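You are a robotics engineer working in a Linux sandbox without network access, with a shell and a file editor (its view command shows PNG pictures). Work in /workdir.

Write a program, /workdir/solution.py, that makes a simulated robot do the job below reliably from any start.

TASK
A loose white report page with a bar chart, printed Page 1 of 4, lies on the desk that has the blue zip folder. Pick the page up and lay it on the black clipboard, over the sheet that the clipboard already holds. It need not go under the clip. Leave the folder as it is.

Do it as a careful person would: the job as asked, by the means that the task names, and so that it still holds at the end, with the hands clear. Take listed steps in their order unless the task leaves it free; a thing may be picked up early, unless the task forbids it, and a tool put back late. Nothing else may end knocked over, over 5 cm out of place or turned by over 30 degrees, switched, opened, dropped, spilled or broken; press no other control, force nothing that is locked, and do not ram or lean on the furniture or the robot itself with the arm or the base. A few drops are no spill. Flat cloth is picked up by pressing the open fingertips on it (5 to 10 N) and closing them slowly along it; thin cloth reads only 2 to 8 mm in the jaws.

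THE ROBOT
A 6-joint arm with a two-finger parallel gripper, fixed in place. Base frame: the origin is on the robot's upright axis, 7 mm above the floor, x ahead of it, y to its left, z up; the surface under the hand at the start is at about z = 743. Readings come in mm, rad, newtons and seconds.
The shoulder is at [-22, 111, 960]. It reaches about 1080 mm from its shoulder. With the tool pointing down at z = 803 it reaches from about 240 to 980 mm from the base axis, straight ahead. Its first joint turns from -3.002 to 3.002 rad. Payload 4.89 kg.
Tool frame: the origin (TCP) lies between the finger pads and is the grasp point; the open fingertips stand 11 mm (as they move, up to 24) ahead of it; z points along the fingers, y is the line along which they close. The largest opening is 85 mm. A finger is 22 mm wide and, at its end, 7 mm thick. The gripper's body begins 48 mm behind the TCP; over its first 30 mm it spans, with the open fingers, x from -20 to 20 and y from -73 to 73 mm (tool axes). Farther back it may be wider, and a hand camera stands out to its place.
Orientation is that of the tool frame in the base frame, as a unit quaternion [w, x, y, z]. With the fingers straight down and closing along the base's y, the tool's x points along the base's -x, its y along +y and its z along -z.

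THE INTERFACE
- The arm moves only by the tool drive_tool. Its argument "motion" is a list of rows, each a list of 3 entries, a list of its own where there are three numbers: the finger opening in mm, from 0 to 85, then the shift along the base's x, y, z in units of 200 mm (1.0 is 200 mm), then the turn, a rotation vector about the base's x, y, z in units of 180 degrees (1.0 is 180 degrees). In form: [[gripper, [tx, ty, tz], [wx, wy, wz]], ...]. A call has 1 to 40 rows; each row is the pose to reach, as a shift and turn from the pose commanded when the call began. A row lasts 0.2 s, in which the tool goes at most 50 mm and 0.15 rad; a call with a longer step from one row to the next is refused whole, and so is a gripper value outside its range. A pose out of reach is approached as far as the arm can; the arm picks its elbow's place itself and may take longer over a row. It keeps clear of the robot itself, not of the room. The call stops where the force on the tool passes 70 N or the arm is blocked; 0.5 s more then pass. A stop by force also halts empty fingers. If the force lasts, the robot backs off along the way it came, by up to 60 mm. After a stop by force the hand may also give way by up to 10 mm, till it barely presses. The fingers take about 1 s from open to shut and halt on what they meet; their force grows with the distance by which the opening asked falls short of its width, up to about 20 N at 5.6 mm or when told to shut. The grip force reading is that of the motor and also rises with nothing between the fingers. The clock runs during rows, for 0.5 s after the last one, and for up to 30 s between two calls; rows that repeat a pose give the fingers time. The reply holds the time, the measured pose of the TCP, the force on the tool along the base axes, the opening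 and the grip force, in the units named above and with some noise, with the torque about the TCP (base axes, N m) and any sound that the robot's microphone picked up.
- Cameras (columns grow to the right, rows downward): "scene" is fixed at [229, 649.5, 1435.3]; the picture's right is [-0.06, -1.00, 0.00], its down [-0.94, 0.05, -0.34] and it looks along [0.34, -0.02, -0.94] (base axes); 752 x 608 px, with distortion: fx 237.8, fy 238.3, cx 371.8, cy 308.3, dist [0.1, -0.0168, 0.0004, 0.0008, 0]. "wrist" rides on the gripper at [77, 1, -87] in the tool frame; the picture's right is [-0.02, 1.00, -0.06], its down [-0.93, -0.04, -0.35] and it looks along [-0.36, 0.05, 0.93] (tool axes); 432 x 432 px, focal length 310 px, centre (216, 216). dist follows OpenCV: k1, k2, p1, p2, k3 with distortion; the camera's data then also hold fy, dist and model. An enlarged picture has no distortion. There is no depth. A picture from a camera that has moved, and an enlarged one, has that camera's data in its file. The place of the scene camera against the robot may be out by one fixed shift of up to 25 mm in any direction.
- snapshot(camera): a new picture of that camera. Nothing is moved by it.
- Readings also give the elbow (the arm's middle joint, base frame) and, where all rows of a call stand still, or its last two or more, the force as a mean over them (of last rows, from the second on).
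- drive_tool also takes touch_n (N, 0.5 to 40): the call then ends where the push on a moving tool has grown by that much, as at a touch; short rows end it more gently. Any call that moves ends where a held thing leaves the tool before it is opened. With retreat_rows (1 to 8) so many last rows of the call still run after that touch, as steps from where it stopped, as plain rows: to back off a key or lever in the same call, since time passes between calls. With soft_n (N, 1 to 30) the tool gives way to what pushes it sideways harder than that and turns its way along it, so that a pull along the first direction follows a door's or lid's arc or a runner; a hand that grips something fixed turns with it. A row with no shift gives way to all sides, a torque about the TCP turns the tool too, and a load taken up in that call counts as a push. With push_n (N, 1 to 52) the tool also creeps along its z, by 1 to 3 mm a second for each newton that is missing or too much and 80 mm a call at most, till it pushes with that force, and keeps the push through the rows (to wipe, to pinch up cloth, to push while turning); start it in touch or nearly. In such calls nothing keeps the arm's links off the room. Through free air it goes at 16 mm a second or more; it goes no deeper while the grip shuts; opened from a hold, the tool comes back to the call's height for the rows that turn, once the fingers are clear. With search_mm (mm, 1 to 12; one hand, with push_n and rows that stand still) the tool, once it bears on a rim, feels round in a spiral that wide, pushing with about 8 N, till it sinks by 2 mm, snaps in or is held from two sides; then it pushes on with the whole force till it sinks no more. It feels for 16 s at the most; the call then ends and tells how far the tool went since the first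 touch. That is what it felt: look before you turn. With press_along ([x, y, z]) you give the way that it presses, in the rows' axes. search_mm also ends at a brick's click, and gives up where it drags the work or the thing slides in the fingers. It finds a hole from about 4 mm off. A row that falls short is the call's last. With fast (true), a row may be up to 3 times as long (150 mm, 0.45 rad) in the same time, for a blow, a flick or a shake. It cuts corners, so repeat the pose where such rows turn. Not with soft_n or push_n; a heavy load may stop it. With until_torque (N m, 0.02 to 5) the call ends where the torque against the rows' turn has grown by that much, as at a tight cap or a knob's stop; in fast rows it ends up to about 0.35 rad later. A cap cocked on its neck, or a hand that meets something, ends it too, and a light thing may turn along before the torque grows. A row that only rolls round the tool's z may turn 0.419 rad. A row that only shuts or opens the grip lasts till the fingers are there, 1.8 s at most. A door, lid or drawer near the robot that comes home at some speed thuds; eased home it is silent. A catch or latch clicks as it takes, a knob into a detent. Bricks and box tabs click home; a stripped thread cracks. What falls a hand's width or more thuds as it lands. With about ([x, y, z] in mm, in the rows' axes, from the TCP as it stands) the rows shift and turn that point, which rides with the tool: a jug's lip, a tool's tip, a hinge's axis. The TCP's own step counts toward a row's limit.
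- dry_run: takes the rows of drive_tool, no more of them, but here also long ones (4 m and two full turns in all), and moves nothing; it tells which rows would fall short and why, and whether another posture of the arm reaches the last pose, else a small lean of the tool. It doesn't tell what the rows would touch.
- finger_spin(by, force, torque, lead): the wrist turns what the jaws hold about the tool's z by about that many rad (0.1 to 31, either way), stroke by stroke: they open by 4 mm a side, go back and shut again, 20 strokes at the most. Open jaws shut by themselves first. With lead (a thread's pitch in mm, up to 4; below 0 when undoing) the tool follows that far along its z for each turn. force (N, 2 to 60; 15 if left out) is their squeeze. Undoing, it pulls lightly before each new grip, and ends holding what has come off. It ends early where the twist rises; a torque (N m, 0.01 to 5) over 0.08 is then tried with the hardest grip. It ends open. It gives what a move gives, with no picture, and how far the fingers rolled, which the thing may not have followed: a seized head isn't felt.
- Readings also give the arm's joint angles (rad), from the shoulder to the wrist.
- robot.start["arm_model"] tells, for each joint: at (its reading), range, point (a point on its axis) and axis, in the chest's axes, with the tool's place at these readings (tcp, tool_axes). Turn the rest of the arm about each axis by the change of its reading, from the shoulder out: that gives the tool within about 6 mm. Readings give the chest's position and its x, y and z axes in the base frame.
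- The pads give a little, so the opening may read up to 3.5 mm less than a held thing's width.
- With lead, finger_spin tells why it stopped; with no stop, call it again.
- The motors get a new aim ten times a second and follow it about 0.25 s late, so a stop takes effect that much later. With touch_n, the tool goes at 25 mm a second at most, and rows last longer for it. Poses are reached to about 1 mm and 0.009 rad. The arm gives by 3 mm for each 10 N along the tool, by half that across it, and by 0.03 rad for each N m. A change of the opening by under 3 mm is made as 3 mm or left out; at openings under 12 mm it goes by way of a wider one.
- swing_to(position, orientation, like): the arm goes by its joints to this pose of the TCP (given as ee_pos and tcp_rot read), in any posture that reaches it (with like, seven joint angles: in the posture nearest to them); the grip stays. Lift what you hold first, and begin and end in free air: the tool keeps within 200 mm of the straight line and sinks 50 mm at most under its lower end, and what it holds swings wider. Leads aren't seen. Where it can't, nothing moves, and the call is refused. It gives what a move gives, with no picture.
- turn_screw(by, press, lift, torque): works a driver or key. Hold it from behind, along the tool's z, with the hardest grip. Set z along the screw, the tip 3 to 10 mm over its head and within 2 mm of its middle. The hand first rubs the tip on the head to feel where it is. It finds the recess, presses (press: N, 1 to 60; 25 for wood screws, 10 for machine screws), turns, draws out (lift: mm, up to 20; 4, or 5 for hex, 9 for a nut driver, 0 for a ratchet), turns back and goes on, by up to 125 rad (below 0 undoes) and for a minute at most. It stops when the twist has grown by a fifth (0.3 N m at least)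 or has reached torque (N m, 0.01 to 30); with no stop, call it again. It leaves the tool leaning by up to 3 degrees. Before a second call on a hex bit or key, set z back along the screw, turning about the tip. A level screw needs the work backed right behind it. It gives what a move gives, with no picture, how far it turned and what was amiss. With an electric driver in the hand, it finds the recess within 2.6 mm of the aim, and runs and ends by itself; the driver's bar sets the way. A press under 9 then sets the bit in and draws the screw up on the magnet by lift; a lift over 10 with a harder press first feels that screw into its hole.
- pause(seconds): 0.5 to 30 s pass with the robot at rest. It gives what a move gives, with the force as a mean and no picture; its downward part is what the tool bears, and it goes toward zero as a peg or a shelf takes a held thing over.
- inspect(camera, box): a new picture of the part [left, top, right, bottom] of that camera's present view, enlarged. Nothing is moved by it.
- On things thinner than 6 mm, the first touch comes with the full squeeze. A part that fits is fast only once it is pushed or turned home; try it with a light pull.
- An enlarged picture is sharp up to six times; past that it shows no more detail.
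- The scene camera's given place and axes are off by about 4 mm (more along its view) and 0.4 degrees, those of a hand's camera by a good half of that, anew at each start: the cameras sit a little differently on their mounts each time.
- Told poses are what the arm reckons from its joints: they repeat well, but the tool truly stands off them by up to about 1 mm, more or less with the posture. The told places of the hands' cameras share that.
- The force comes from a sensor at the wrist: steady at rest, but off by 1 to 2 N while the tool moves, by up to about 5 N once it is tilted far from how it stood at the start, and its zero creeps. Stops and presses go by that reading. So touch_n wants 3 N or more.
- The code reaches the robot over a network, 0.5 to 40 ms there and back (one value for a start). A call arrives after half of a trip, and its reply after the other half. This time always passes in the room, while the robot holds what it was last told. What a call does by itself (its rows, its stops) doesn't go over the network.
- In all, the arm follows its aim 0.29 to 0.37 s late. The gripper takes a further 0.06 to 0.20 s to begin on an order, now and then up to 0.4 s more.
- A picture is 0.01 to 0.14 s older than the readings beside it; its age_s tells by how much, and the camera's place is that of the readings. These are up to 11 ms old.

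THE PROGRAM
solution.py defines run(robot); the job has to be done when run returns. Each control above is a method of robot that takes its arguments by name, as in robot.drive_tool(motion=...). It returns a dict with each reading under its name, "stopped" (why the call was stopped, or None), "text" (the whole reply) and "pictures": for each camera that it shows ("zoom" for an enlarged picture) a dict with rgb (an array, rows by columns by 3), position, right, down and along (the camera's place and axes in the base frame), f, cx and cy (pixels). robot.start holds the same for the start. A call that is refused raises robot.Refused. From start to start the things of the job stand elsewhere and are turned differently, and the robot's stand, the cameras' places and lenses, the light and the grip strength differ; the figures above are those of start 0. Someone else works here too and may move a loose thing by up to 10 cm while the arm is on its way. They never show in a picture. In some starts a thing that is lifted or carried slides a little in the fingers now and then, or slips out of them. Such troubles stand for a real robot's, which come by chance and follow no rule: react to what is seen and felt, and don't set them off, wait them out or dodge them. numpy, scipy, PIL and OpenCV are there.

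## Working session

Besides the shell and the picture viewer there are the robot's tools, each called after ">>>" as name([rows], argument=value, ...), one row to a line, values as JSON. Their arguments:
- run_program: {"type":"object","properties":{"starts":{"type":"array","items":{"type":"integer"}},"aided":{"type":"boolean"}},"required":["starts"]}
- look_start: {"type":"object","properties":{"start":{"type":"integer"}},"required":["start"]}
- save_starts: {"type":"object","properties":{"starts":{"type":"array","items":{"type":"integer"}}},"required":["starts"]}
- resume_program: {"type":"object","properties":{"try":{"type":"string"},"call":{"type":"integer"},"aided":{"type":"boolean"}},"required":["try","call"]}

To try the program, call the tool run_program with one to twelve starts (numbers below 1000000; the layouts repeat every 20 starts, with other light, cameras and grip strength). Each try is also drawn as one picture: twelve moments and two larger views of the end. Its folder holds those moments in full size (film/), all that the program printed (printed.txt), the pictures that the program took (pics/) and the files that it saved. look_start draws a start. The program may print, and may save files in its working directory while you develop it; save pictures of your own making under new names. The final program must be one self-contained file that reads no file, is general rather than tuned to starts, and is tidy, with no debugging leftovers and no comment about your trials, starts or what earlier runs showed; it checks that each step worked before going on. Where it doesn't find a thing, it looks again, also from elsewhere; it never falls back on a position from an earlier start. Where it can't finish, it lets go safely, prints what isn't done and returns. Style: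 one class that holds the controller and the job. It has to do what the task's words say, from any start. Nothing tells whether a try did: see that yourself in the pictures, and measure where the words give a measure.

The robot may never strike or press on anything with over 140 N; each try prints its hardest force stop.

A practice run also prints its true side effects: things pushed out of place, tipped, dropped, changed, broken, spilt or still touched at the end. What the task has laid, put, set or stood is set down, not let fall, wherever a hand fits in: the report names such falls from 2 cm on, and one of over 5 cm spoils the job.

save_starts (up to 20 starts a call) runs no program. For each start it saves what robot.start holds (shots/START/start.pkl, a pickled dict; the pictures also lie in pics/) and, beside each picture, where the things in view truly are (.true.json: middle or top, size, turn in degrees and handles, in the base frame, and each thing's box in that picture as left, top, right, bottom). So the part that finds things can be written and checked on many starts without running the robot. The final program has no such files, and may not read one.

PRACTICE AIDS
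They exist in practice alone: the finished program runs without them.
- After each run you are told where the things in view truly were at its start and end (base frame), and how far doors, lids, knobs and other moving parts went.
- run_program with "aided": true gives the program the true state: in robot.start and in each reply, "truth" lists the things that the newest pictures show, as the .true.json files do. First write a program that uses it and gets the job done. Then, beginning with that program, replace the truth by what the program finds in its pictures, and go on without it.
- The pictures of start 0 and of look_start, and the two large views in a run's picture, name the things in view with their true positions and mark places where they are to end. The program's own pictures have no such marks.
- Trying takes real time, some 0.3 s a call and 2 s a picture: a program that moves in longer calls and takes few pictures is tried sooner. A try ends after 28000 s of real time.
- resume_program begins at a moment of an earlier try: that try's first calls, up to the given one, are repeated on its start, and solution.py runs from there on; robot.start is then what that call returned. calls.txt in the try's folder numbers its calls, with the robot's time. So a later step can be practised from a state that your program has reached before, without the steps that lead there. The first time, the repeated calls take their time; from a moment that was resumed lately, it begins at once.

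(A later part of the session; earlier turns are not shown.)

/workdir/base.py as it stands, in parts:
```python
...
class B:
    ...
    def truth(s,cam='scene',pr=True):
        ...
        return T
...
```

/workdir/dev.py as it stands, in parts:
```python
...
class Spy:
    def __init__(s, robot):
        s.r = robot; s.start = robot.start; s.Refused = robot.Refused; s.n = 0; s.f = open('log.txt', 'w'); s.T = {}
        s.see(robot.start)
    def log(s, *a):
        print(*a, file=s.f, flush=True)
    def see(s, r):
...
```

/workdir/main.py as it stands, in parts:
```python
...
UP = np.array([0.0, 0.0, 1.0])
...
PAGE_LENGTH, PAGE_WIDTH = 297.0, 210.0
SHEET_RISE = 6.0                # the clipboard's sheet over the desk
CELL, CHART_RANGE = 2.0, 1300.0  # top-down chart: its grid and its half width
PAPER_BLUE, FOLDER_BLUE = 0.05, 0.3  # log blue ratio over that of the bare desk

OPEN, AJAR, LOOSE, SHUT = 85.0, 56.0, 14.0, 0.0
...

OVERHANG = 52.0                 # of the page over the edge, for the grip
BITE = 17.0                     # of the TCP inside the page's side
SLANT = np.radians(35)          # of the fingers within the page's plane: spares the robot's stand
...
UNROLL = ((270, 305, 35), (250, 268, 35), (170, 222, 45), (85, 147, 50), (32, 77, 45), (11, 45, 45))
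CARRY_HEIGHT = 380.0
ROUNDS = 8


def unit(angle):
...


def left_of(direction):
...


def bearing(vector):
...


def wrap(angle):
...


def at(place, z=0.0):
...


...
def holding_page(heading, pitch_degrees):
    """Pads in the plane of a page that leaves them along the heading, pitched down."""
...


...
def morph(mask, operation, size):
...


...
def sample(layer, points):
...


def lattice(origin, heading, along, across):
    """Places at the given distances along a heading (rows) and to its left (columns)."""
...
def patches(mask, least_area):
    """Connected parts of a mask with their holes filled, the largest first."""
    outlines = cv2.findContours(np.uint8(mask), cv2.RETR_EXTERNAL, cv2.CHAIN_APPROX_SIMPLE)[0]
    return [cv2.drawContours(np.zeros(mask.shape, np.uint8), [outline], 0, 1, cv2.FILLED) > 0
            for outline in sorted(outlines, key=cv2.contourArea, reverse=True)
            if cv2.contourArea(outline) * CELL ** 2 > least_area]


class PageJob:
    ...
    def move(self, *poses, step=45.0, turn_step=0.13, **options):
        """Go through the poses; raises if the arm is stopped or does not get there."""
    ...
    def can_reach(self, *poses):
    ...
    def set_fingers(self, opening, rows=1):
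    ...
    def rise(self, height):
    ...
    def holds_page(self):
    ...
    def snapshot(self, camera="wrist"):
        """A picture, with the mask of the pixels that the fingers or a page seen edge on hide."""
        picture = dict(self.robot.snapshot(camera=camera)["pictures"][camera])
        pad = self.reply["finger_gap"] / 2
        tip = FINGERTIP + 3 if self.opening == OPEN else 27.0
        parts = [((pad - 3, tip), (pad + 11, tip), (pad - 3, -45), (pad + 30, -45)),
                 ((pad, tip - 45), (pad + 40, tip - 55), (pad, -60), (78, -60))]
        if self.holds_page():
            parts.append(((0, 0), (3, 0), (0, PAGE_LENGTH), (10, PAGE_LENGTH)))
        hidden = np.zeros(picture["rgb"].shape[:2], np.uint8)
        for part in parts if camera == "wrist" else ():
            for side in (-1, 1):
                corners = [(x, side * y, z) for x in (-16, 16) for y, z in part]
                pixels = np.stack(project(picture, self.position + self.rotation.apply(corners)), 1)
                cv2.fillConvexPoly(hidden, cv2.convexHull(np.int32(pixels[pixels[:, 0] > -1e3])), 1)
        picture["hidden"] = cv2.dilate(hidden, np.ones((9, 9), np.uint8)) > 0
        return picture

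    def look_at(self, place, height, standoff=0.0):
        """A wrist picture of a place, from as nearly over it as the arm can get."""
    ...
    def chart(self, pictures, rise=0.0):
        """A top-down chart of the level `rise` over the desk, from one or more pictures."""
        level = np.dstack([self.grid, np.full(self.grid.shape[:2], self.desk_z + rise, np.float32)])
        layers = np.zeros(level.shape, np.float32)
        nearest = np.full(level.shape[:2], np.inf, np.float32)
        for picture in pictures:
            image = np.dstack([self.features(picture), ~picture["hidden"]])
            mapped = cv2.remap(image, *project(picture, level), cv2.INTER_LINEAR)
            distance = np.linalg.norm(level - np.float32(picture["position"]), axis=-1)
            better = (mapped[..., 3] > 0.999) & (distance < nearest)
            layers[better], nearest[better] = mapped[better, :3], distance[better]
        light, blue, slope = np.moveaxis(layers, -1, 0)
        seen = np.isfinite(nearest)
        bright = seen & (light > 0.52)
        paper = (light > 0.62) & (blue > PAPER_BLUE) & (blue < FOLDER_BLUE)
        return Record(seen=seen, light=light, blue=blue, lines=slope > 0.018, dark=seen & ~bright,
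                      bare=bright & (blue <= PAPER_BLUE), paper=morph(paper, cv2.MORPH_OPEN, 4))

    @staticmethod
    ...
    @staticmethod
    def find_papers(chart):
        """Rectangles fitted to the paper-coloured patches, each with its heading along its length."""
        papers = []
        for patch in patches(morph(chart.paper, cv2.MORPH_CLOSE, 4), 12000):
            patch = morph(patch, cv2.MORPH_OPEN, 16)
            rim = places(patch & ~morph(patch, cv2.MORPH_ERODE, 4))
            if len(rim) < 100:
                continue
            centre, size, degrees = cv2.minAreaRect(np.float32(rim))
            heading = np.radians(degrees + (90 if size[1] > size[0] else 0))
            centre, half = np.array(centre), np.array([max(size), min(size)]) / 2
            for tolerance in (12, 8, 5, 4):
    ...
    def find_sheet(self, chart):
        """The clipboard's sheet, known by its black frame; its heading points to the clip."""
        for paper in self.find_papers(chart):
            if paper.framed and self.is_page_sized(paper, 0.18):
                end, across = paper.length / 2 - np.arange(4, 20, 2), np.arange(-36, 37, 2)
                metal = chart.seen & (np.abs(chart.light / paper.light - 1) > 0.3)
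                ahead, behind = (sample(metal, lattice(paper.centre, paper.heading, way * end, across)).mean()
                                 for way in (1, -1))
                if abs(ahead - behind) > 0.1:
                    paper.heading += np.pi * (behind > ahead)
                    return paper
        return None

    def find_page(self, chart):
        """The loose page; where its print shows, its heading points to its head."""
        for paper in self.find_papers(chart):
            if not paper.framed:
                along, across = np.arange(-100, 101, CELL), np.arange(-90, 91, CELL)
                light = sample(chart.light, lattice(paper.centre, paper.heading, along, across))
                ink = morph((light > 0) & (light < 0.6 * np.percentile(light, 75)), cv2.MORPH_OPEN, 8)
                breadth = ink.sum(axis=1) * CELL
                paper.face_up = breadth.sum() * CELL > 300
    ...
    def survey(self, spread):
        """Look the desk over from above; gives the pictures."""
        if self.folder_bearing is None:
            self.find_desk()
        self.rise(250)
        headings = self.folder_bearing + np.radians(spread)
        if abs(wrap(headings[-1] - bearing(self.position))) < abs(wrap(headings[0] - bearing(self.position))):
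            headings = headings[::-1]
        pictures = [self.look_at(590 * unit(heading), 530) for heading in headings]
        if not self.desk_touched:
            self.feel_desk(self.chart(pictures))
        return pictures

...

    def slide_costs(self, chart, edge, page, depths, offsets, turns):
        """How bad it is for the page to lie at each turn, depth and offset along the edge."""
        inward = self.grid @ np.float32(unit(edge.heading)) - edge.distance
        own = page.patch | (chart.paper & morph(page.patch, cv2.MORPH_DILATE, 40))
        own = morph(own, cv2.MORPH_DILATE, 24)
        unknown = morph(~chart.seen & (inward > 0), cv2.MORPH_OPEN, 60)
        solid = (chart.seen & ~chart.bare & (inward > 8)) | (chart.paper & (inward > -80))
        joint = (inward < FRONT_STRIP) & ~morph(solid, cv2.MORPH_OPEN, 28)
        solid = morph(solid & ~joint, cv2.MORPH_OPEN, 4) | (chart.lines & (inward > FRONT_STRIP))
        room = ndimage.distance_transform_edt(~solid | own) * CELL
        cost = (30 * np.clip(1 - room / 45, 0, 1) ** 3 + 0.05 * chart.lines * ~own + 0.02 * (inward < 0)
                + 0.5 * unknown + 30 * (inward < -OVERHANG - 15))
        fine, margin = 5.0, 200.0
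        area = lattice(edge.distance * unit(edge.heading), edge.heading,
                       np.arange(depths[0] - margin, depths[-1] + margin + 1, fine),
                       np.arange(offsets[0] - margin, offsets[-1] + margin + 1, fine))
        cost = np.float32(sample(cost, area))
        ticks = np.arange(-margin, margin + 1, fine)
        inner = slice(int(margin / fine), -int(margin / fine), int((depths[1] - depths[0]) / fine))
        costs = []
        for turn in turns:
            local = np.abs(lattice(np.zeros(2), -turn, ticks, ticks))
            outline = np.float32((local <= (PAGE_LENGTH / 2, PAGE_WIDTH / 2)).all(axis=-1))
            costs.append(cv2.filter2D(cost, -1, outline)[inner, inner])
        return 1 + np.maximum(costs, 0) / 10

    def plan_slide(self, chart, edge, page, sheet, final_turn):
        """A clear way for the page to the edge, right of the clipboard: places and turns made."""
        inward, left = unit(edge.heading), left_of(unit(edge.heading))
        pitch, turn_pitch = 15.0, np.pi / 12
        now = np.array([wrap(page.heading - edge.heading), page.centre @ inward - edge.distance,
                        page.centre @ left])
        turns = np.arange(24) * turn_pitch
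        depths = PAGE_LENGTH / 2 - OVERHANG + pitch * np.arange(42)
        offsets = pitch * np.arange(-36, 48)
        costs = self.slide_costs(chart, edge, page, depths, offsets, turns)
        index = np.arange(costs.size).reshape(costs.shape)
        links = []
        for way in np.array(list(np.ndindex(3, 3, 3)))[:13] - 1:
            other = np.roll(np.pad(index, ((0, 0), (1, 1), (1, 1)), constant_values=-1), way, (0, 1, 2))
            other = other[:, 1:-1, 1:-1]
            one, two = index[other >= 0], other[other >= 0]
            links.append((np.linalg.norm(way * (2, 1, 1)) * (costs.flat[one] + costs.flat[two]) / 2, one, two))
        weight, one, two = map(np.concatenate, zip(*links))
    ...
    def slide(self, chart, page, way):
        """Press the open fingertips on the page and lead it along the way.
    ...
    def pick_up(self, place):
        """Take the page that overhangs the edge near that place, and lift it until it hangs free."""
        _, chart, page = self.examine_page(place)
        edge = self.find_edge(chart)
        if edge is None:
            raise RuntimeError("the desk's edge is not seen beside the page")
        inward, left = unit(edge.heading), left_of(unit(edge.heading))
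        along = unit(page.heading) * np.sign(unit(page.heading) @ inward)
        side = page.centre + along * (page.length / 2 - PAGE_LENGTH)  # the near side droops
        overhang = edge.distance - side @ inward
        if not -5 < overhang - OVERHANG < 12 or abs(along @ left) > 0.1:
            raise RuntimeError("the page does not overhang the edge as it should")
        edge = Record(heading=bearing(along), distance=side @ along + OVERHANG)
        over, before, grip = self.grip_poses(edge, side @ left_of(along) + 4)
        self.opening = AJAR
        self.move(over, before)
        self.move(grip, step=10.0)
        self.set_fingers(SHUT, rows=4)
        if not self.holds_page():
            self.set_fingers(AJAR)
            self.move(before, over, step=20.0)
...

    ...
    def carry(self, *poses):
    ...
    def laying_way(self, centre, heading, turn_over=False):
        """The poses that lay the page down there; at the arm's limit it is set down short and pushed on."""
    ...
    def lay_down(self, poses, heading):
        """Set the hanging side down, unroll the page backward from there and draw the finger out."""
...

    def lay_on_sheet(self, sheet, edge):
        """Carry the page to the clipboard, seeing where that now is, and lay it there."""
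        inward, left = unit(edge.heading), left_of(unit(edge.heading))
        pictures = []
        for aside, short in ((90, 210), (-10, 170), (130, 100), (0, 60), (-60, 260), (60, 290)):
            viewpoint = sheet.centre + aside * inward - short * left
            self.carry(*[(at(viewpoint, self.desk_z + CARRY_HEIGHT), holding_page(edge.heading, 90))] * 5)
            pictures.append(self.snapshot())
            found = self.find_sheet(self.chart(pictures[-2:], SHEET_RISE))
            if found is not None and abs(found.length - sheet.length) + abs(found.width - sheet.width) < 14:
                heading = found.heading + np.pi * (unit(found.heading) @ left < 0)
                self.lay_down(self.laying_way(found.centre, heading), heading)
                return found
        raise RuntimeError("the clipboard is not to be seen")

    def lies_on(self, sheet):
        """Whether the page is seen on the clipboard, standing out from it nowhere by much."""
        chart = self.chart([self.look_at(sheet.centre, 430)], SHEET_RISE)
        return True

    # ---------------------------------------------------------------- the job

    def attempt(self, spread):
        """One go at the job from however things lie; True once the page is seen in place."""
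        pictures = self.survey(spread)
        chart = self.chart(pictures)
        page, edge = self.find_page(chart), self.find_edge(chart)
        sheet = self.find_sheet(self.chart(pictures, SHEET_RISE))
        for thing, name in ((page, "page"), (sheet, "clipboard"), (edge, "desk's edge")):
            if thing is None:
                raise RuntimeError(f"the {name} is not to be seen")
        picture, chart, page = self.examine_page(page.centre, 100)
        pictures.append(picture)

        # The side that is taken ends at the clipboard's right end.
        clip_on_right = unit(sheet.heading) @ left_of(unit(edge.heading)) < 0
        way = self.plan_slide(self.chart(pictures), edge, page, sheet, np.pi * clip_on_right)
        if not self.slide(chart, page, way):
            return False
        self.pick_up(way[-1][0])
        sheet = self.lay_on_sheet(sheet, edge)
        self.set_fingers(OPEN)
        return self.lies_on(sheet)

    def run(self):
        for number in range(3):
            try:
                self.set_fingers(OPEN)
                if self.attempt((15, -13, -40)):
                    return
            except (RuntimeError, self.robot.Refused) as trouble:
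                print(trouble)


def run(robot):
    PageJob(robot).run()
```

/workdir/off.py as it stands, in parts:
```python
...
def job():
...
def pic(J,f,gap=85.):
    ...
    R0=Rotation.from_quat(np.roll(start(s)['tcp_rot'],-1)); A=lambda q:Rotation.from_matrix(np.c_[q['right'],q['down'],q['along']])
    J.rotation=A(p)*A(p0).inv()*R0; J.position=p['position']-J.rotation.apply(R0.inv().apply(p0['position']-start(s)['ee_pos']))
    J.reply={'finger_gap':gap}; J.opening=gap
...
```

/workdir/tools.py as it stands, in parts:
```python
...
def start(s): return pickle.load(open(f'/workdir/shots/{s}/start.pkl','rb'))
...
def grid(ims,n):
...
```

View /workdir/v/s.png

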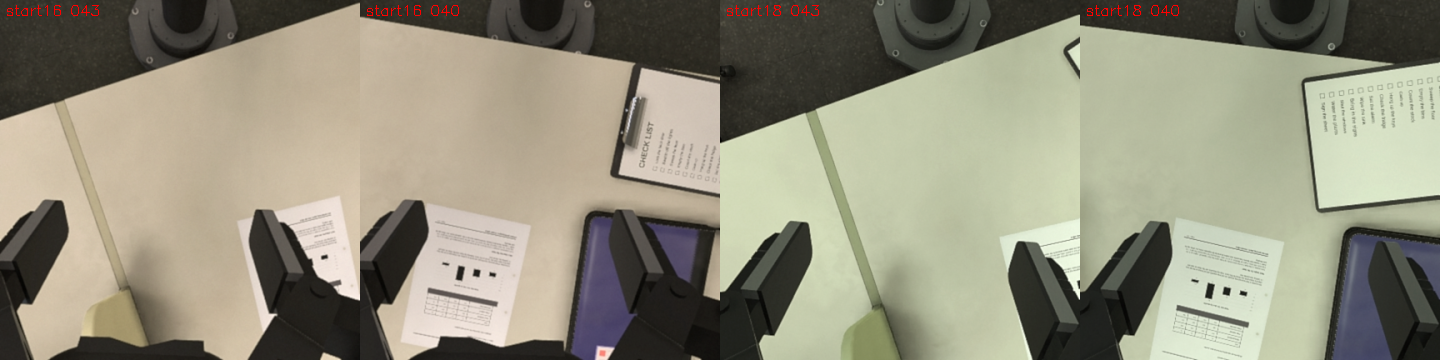

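```bash
cd /workdir && cat > err.py <<'E'
import sys,glob,re,ast,numpy as np
from main import unit,left_of,bearing,wrap
for r in sorted(glob.glob(f'runs/{sys.argv[1]}_*'),key=lambda r:int(r.split('start')[1])):
    L=open(r+'/log.txt').read().split('\n'); out=[]
    def tcp(l): return np.array(ast.literal_eval(re.search(r't [\d.]+ (\[.*?\])',l).group(1)))
    def oc(i):
        j=i+1 if 'TRUTH report' in L[i+1] else max(k for k in range(i) if 'TRUTH report' in L[k])
        return np.array(ast.literal_eval(L[j][L[j].index('[['):]))
    def rel(i):
        c=oc(i); t=tcp(L[i]); near=np.argsort(np.linalg.norm(c-t,axis=1))[0]
        l,rr=(c[0],c[1]) if near<2 else (c[2],c[3])
        v=(l-rr)/np.linalg.norm(l-rr)
        return '(lat %.0f tilt %.1f dz %.0f)'%((t-(l+rr)/2)@v,np.degrees(np.arcsin(v[2])),min(l[2],rr[2])-t[2])
    I=[i for i,l in enumerate(L) if 'pick_up>set_fingers' in l]
    if not I: continue
    i=I[-1]; k=max(j for j in range(i) if 'drive_tool' in L[j]); out.append(rel(k))
    for key in ('pick_up>carry','lay_down>carry'):
        J=[j for j,l in enumerate(L) if key in l and j>i]
        if J: out.append(rel(J[0]))
    C=[l for l in L if 'TRUTH clipboard' in l]; c,y=ast.literal_eval(C[-1][C[-1].index('('):]); u=unit(np.radians(y+90)); u2=u*np.sign(u[1]-u[0]); v=left_of(u2)
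    for l in L:
        if '-> find_sheet {' in l:
            d=np.array(ast.literal_eval(l[l.index('{'):])['centre'])-c[:2]+6*u; out.append('sheet %.0f %.0f'%(d@u2,d@v))
    d=oc(len(L)-2).mean(0)[:2]-c[:2]+6*u; out.append('end %.0f %.0f clip %d'%(d@u2,d@v,u@u2*1.01))
    print(r[9:],*out)
E
python err.py 011;python err.py 010
```

```text
start1 (lat 1 tilt -0.3 dz -2) (lat 1 tilt 1.1 dz 14) (lat 1 tilt 1.1 dz 12) sheet -2 -3 sheet 6 3 sheet -3 2 end -3 -3 clip -1
start3 (lat 3 tilt -0.5 dz -5) (lat 2 tilt -0.5 dz 19) (lat 4 tilt -1.6 dz 16) sheet 1 -1 sheet 9 -2 sheet -2 -1 end -7 -2 clip 1
start4 (lat 4 tilt -0.3 dz -8) (lat 4 tilt -1.9 dz 13) (lat 3 tilt -0.8 dz 12) sheet 1 1 sheet 1 1 end -2 -9 clip -1
start5 (lat 5 tilt -0.3 dz -7) (lat 4 tilt -0.3 dz 20) (lat 5 tilt -0.8 dz 15) sheet 2 -1 sheet 2 -1 sheet -2 -2 end -6 -8 clip -1
start7 (lat 3 tilt -0.3 dz -6) (lat 3 tilt 0.0 dz 21) (lat 3 tilt -0.5 dz 16) sheet 3 -4 sheet 4 -4 sheet -4 -0 end -9 -4 clip -1
start9 (lat 1 tilt -0.3 dz -5) (lat 1 tilt -0.3 dz 17) (lat 2 tilt -1.1 dz 13) sheet -3 -3 sheet -3 2 end -7 2 clip 1
start11 (lat 4 tilt -0.5 dz -9) (lat 4 tilt 0.3 dz 14) (lat 5 tilt -0.3 dz 13) sheet -2 1 sheet 0 3 end 1 -2 clip -1
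start12 (lat 7 tilt 0.0 dz -6) (lat 8 tilt 0.0 dz 18) (lat 7 tilt 0.0 dz 15) sheet 2 4 sheet 2 -2 end -1 -10 clip -1
start14 (lat 6 tilt -0.3 dz -5) (lat 6 tilt 0.0 dz 15) (lat 6 tilt -0.3 dz 13) sheet -1 5 sheet 3 -0 end 2 -4 clip 1
start0 (lat 4 tilt -0.3 dz -10) (lat 4 tilt 0.3 dz 13) (lat 4 tilt 1.4 dz 4) sheet -4 1 sheet 0 4 end 4 3 clip -1
start6 (lat 1 tilt -0.3 dz -5) (lat 1 tilt 2.5 dz 12) (lat 3 tilt 0.3 dz 7) sheet -4 -0 sheet -1 2 end -2 3 clip 1
start10 (lat -1 tilt 0.3 dz -9) (lat -0 tilt -0.3 dz 15) (lat -0 tilt -0.3 dz 8) sheet -2 -2 sheet -14 5 end -14 3 clip -1
```

```bash
cd /workdir && python - <<'E'
s=open('main.py').read()
def rep(a,b):
    global s
    assert s.count(a)==1,(s.count(a),a)
    s=s.replace(a,b)
rep("PAPER_BLUE, FOLDER_BLUE = 0.05, 0.3","PAPER_BLUE, FOLDER_BLUE = 0.036, 0.3")
rep("OVERHANG = 52.0","OVERHANG = 53.0")
rep("BITE = 17.0","BITE = 15.0")
rep("if not -5 < overhang - OVERHANG < 12 or","if abs(overhang - OVERHANG) > 9 or")
rep("side @ left_of(along) + 4)","side @ left_of(along))")
rep('''    outlines = cv2.findContours(np.uint8(mask), cv2.RETR_EXTERNAL, cv2.CHAIN_APPROX_SIMPLE)[0]
''','''    outlines = cv2.findContours(np.uint8(mask), cv2.RETR_LIST, cv2.CHAIN_APPROX_SIMPLE)[0]
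''')
rep("if cv2.contourArea(outline) * CELL ** 2 > least_area]","if -cv2.contourArea(outline, oriented=True) * CELL ** 2 > least_area]")
rep('''        parts = [((pad - 3, tip), (pad + 11, tip), (pad - 3, -45), (pad + 30, -45)),
                 ((pad, tip - 45), (pad + 40, tip - 55), (pad, -60), (78, -60))]
        if self.holds_page():
            parts.append(((0, 0), (3, 0), (0, PAGE_LENGTH), (10, PAGE_LENGTH)))
''','''        parts = [(16, ((pad - 3, tip), (pad + 11, tip), (pad - 3, -45), (pad + 30, -45))),
                 (18, ((pad, tip - 45), (pad + 40, tip - 55), (pad, -60), (78, -60))),
                 (30, ((0, -48), (75, -48)))]  # each a half width in x and corners in y and z
        if self.holds_page():
            parts.append((16, ((0, 0), (3, 0), (0, PAGE_LENGTH), (10, PAGE_LENGTH))))
''')
rep("for part in parts if camera","for half, part in parts if camera")
rep("for x in (-16, 16) for y, z in part]","for x in (-half, half) for y, z in part]")
rep('''        return Record(seen=seen, light=light, blue=blue, lines=slope > 0.018, dark=seen & ~bright,
                      bare=bright & (blue <= PAPER_BLUE), paper=morph(paper, cv2.MORPH_OPEN, 4))''',
'''        return Record(seen=seen, light=light, blue=blue, lines=slope > 0.018, dark=seen & ~bright,
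                      bare=bright & (blue <= PAPER_BLUE),
                      paper=morph(morph(paper, cv2.MORPH_OPEN, 4), cv2.MORPH_CLOSE, 4))''')
rep('''    def find_papers(chart):
        """Rectangles fitted to the paper-coloured patches, each with its heading along its length."""''','''    def find_papers(chart, mask):
        """Rectangles fitted to the mask's large patches, each with its heading along its length."""''')
rep("patches(morph(chart.paper, cv2.MORPH_CLOSE, 4), 12000)","patches(mask, 12000)")
rep('''        for paper in self.find_papers(chart):
            if paper.framed and''','''        white = chart.light > np.maximum(0.62, 0.65 * ndimage.maximum_filter(chart.light, 9))
        for paper in self.find_papers(chart, white) + self.find_papers(chart, chart.paper):
            if paper.framed and''')
rep('''        for paper in self.find_papers(chart):
            if not paper.framed''','''        for paper in self.find_papers(chart, chart.paper):
            if not paper.framed''')
rep("self.look_at(590 * unit(heading), 530)","self.look_at(650 * unit(heading), 530)")
rep("self.attempt((15, -13, -40))","self.attempt((24, 3, -18, -39))")
open('main.py','w').write(s)

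s=open('off.py').read()
s=s.replace("""-start(s)['ee_pos']))""","""-ee0(f,s)))""")
s+='''
def ee0(f,s):
    import os
    g=f.rsplit('/',2)[0]+'/log.txt'
    if os.path.exists(g):
        m=re.search(r'EE0 (.*)',open(g).read())
        if m: return np.array(eval(m.group(1)))
    return np.array(start(s)['ee_pos'])
def pics(r):
    fs=sorted(glob.glob(r+'/pics/*.png'))[2:]
    L=[l for l in open(r+'/log.txt') if re.match(r'\\d+ \\S* snapshot',l)]
    return [(l.split()[1],f) for l,f in zip(L,fs)]
'''
open('off.py','w').write(s)
s=open('dev.py').read()
s=s.replace("        s.see(robot.start)\n","        s.see(robot.start); s.log('EE0', np.array(robot.start['ee_pos']).tolist())\n")
open('dev.py','w').write(s)
E
cat > t6.py <<'E'
from off import *
import sys
J=job(); ims=[]
for r in sorted(glob.glob('runs/011*')):
    s=int(r.split('start')[1])%20; T=truth(s); J.desk_z=T['clipboard']['foot_top_z'][0]+1
    F=pics(r); h=np.radians(T['clipboard']['yaw']+90); c=np.array(T['clipboard']['centre'][:2])-6*unit(h)
    A=[pic(J,f) for w,f in F if 'survey>look_at' in w][:3]; B=[]
    for w,f in F:
        if 'lay_on_sheet' in w:
            pic(J,f,1.2); J.opening=0.; B.append(J.snapshot())
    out=[]
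    for P in (A,B[-2:]):
        if not P: continue
        ch=J.chart(P,6); white = ch.light > np.maximum(0.62, 0.65 * ndimage.maximum_filter(ch.light, 9))
        for m in (white,ch.paper):
            out.append(['%.0f %.0f %.1f %.0fx%.0f w%d'%((x.centre-c)@unit(h),(x.centre-c)@left_of(unit(h)),np.degrees(wrap(2*(x.heading-h)))/2,x.length,x.width,x.whole) for x in J.find_papers(ch,m) if x.framed and x.length<400])
    print(s,out)
    if s in (1,3,4,16):
        for p in (B[-3:] or A):
            im=p['rgb'].copy(); im[p['hidden'],0]=200; ims.append(cv2.resize(im,(300,300)))
Image.fromarray(grid(ims,4)).save('v/s.png')
E
python t6.py
```

```text
1 [['2 3 -0.0 283x199 w1'], ['2 3 -0.1 284x200 w1'], ['3 -2 -0.0 280x199 w1'], ['3 -2 -0.0 281x200 w1']]
11 [['2 -1 0.3 279x197 w1'], ['2 -1 0.3 281x199 w1'], ['-0 -3 0.4 279x198 w1'], ['-0 -3 0.4 280x199 w1']]
12 [['-2 -4 0.3 277x196 w1'], ['-3 -4 0.3 278x197 w1'], [], ['-2 2 0.3 278x197 w1']]
13 [['3 -1 0.7 285x204 w0'], ['4 -1 0.6 287x205 w0']]
14 [['-0 4 -0.4 281x200 w1'], ['-0 5 -0.4 281x201 w1'], [], ['2 -0 -0.5 282x201 w1']]
16 [['-2 2 0.3 289x205 w0'], ['-2 2 0.3 290x207 w0']]
18 [['-1 -2 0.0 318x225 w1'], ['-1 -2 0.1 317x224 w1']]
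3 [['0 -1 0.1 296x209 w1'], ['0 -1 0.1 297x211 w1'], ['-3 -1 0.5 296x209 w1'], ['-2 -1 0.6 297x211 w1']]
4 [['-1 -1 -0.5 318x226 w1'], ['-1 -1 -0.5 320x227 w1'], [], ['-2 -1 -0.3 321x227 w1']]
5 [['-2 1 -0.2 279x198 w1'], ['-3 1 -0.3 280x200 w1'], [], ['1 2 0.1 280x200 w1']]
7 [['-3 5 0.1 279x197 w1'], ['-3 5 0.1 281x199 w1'], [], ['5 1 0.1 284x199 w1']]
9 [['-3 -3 0.4 320x225 w1'], ['-3 -3 0.5 322x227 w1'], ['-3 2 0.6 318x225 w1', '-180 141 -48.3 154x148 w0'], ['-4 2 0.6 319x226 w1']]
```

View /workdir/v/s.png

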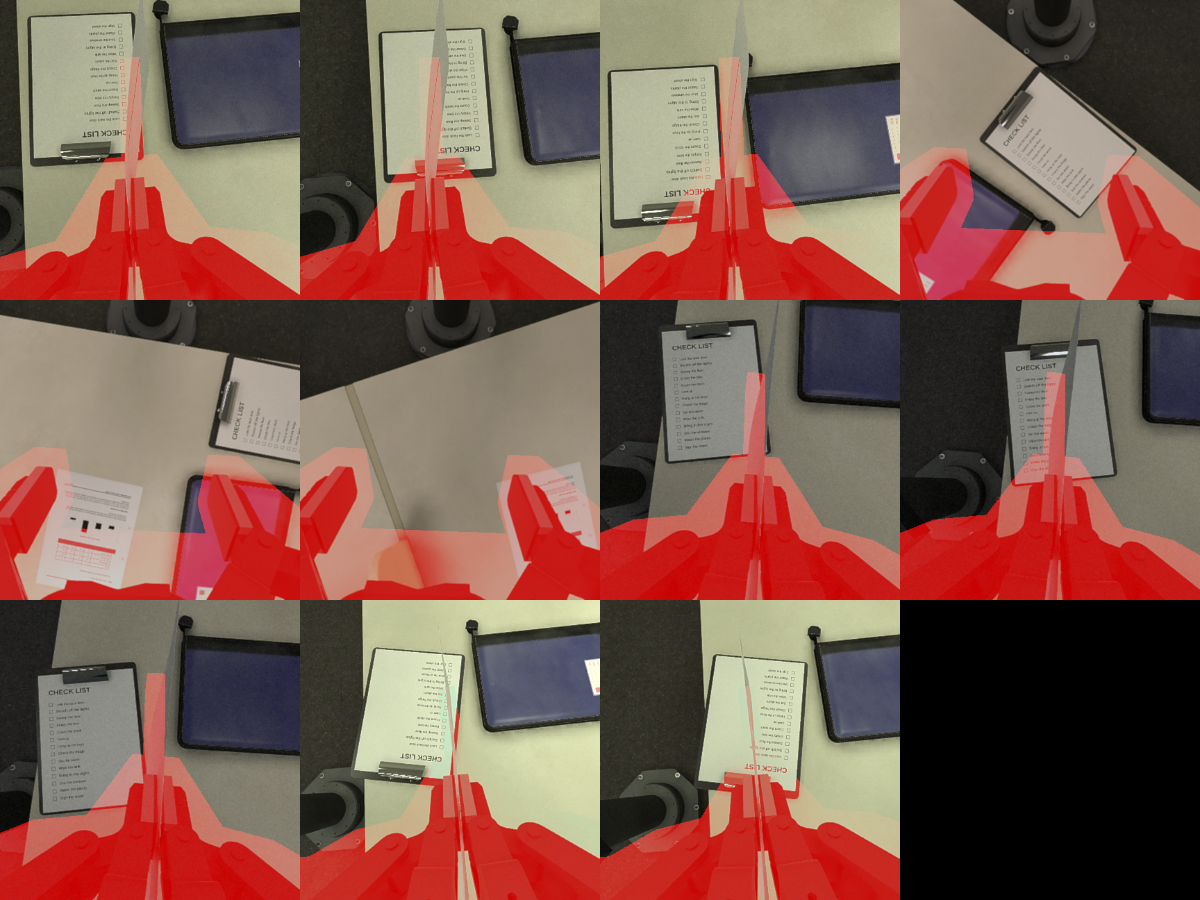

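```bash
cd /workdir && python - <<'E'
s=open('main.py').read()
def rep(a,b):
    global s
    assert s.count(a)==1,(s.count(a),a)
    s=s.replace(a,b)
rep("(18, ((pad, tip - 45)","(16, ((pad, tip - 45)")
rep("parts = [(16, ((pad - 3, tip)","parts = [(14, ((pad - 3, tip)")
rep("(30, ((0, -48), (75, -48)))","(20, ((0, -48), (75, -48)))")
rep("(16, ((0, 0), (3, 0), (0, PAGE_LENGTH), (10, PAGE_LENGTH)))","(200, ((0, 200), (14, 200)))")
rep("CARRY_HEIGHT = 380.0","CARRY_HEIGHT = 400.0")
a=s.index("    def lay_on_sheet("); b=s.index("    def lies_on(")
s=s[:a]+'''    def lay_on_sheet(self, sheet, edge):
        """Carry the page to the clipboard, seeing where that now is, and lay it there."""
        left = left_of(unit(edge.heading))
        along = unit(sheet.heading) * np.sign(unit(sheet.heading) @ left)
        pictures = []
        for aside, short in ((170, 190), (60, 190), (120, 90), (20, 90), (240, 190), (120, 290), (20, 290)):
            viewpoint = at(sheet.centre - aside * left_of(along) - short * along, self.desk_z + CARRY_HEIGHT)
            pose = (viewpoint, holding_page(bearing(along) - np.pi / 2, 90))
            if not self.can_reach(pose):
                continue
            self.carry(*[pose] * 5)
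            pictures.append(self.snapshot())
            for recent in (pictures[-1:], pictures):
                found = self.find_sheet(self.chart(recent, SHEET_RISE))
                if found and abs(found.length - sheet.length) + abs(found.width - sheet.width) < 14:
                    heading = found.heading + np.pi * (unit(found.heading) @ left < 0)
                    self.lay_down(self.laying_way(found.centre, heading), heading)
                    return found
        raise RuntimeError("the clipboard is not to be seen")

'''+s[b:]
open('main.py','w').write(s)
E
cat > t7.py <<'E'
from off import *
import sys
J=job(); ims=[]
for r in sorted(glob.glob('runs/01[01]*')):
    s=int(r.split('start')[1])%20; T=truth(s); J.desk_z=T['clipboard']['foot_top_z'][0]+1
    F=pics(r); 
    E=[pic(J,f) for w,f in F if 'lies_on' in w]
    if not E: continue
    A=[pic(J,f) for w,f in F if 'survey>look_at' in w][:3]; B=[]
    for w,f in F:
        if 'lay_on_sheet>snap' in w:
            pic(J,f,1.2); J.opening=0.; B.append(J.snapshot())
    ca,cb,ce=J.chart(A,6),J.chart(B,6),J.chart(E,6); sh=J.find_sheet(ca)
    L=lattice(sh.centre,sh.heading,-np.arange(-200,200,2),-np.arange(-140,140,2))
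    v=lambda c:np.uint8(np.clip(sample(c.light,L)*170,0,255))
    e=np.dstack([v(ce)]*3); e[sample(ce.paper,L),2]=255
    ims+= [v(ca),e]
    H=lattice(sh.centre,sh.heading,sh.length/2-np.arange(8,80,2),np.arange(-70,71,2))
    def ink(c):
        l=sample(c.light,H); ok=sample(c.seen,H); return (l[ok]<0.6*np.percentile(l[ok],75)).mean()
    def cor(c,d):
        ok=morph(sample(c.seen&d.seen,H),cv2.MORPH_ERODE,16); a,b=(cv2.GaussianBlur(sample(x.light,H),(0,0),2.5)[ok] for x in (c,d)); return np.corrcoef(a,b)[0,1]
    print(s,'ink %.2f %.2f -> %.2f'%(ink(ca),ink(cb),ink(ce)),'cor %.2f -> %.2f'%(cor(ca,cb),cor(ca,ce)), J.find_sheet(ce) is not None, J.find_page(ce) is not None)
Image.fromarray(grid(ims,8)).save('v/s.png')
E
python t7.py
```

```text
0 ink 0.15 0.17 -> 0.01 cor 0.94 -> 0.49 False False
10 ink 0.10 0.15 -> 0.00 cor 0.72 -> -0.42 False False
6 ink 0.15 0.08 -> 0.00 cor 0.64 -> 0.25 False False
1 ink 0.14 0.14 -> 0.00 cor 0.89 -> 0.32 False True
11 ink 0.07 0.10 -> 0.00 cor 0.99 -> 0.44 False False
12 ink 0.09 0.11 -> 0.00 cor 0.90 -> 0.44 False True
14 ink 0.13 0.05 -> 0.00 cor 0.61 -> 0.48 False True
3 ink 0.15 0.19 -> 0.00 cor 0.97 -> 0.21 False False
4 ink 0.19 0.18 -> 0.00 cor 0.97 -> 0.36 False False
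5 ink 0.13 0.09 -> 0.00 cor 0.97 -> -0.33 False True
7 ink 0.10 0.08 -> 0.00 cor 0.92 -> -0.49 False True
9 ink 0.14 0.15 -> 0.03 cor 0.62 -> 0.43 True False
```

View /workdir/v/s.png

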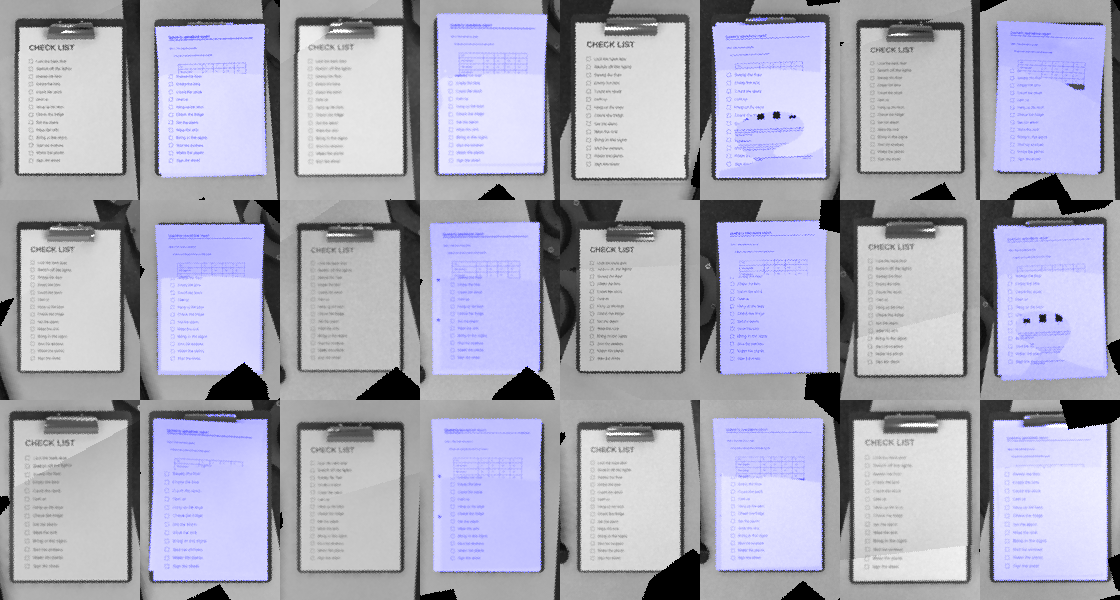

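```bash
cd /workdir && python - <<'E'
s=open('main.py').read()
def rep(a,b):
    global s
    assert s.count(a)==1,(s.count(a),a)
    s=s.replace(a,b)
rep('''                    paper.heading += np.pi * (behind > ahead)
                    return paper
        return None
''','''                    paper.heading += np.pi * (behind > ahead)
                    paper.dark_share = self.dark_share(chart, paper)
                    return paper
        return None

    @staticmethod
    def dark_share(chart, sheet):
        """How much of the sheet's head is dark with its clip and its title."""
        head = lattice(sheet.centre, sheet.heading, sheet.length / 2 - np.arange(8, 80, 2), np.arange(-70, 71, 2))
        light = sample(chart.light, head)
        return np.mean(sample(chart.seen, head) & (light < 0.6 * np.percentile(light, 75)))
''')
rep("def slide_costs(self, chart, edge, page, depths","def slide_costs(self, chart, edge, page, sheet, depths")
rep("self.slide_costs(chart, edge, page, depths","self.slide_costs(chart, edge, page, sheet, depths")
rep("room = ndimage.distance_transform_edt(~solid | own) * CELL","room = ndimage.distance_transform_edt((~solid | own) & ~morph(sheet.patch, cv2.MORPH_DILATE, 16)) * CELL")
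a=s.index("    def lies_on("); b=s.index("    def attempt(")
s=s[:a]+'''    def lies_on(self, sheet):
        """Whether the page is seen covering the sheet and standing out from it nowhere by much."""
        chart = self.chart([self.look_at(sheet.centre, 480)], SHEET_RISE)
        beside = morph(sheet.patch, cv2.MORPH_DILATE, 110) & ~morph(sheet.patch, cv2.MORPH_DILATE, 70)
        standing_out = (morph(chart.paper, cv2.MORPH_OPEN, 24) & beside).sum() * CELL ** 2
        return standing_out < 600 and self.dark_share(chart, sheet) < 0.6 * sheet.dark_share

    # ---------------------------------------------------------------- the job

    def free_hand(self):
        """Get the hand empty and clear; a page still held is laid back where it was taken."""
        if self.holds_page():
            self.rise(CARRY_HEIGHT)
            self.lay_down(self.laying_way(self.lifted_from.centre, self.lifted_from.heading),
                          self.lifted_from.heading)
        if self.position[2] < self.desk_z + 100:
            self.move((self.position - 65 * self.rotation.apply(UP), self.rotation), step=15.0)
        self.rise(160)
        self.set_fingers(OPEN)

'''+s[b:]
a=s.index("        if not self.slide(chart, page, way):"); b=s.index("def run(robot):")
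s=s[:a]+'''        if not self.slide(chart, page, way):
            raise RuntimeError("the page lay too far off to be slid in one go")
        self.pick_up(way[-1][0])
        sheet = self.lay_on_sheet(sheet, edge)
        self.free_hand()
        if not self.lies_on(sheet):
            raise RuntimeError("the page is not seen covering the sheet")

    def run(self):
        for number in range(ROUNDS):
            try:
                self.free_hand()
                self.attempt(np.add(SURVEY, SURVEY_SHIFTS[number % len(SURVEY_SHIFTS)]))
                print("Done: the page lies on the clipboard's sheet.")
                return
            except (RuntimeError, self.robot.Refused) as trouble:
                print(f"Trouble: {trouble}")
        try:
            self.free_hand()
        except (RuntimeError, self.robot.Refused):
            self.set_fingers(OPEN)
        print("Not done: the page is not seen lying on the clipboard's sheet.")


'''+s[b:]
rep("ROUNDS = 8\n","""
SURVEY = (24, 3, -18, -39)      # degrees from the folder's bearing
SURVEY_SHIFTS = (0, 10, -10)
ROUNDS = 8
""")
rep("; True once the page is seen in place.","; raises where a step does not work.")
open('main.py','w').write(s)
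E
cat main.py dev.py > solution.py
```

```text
(no output)
```

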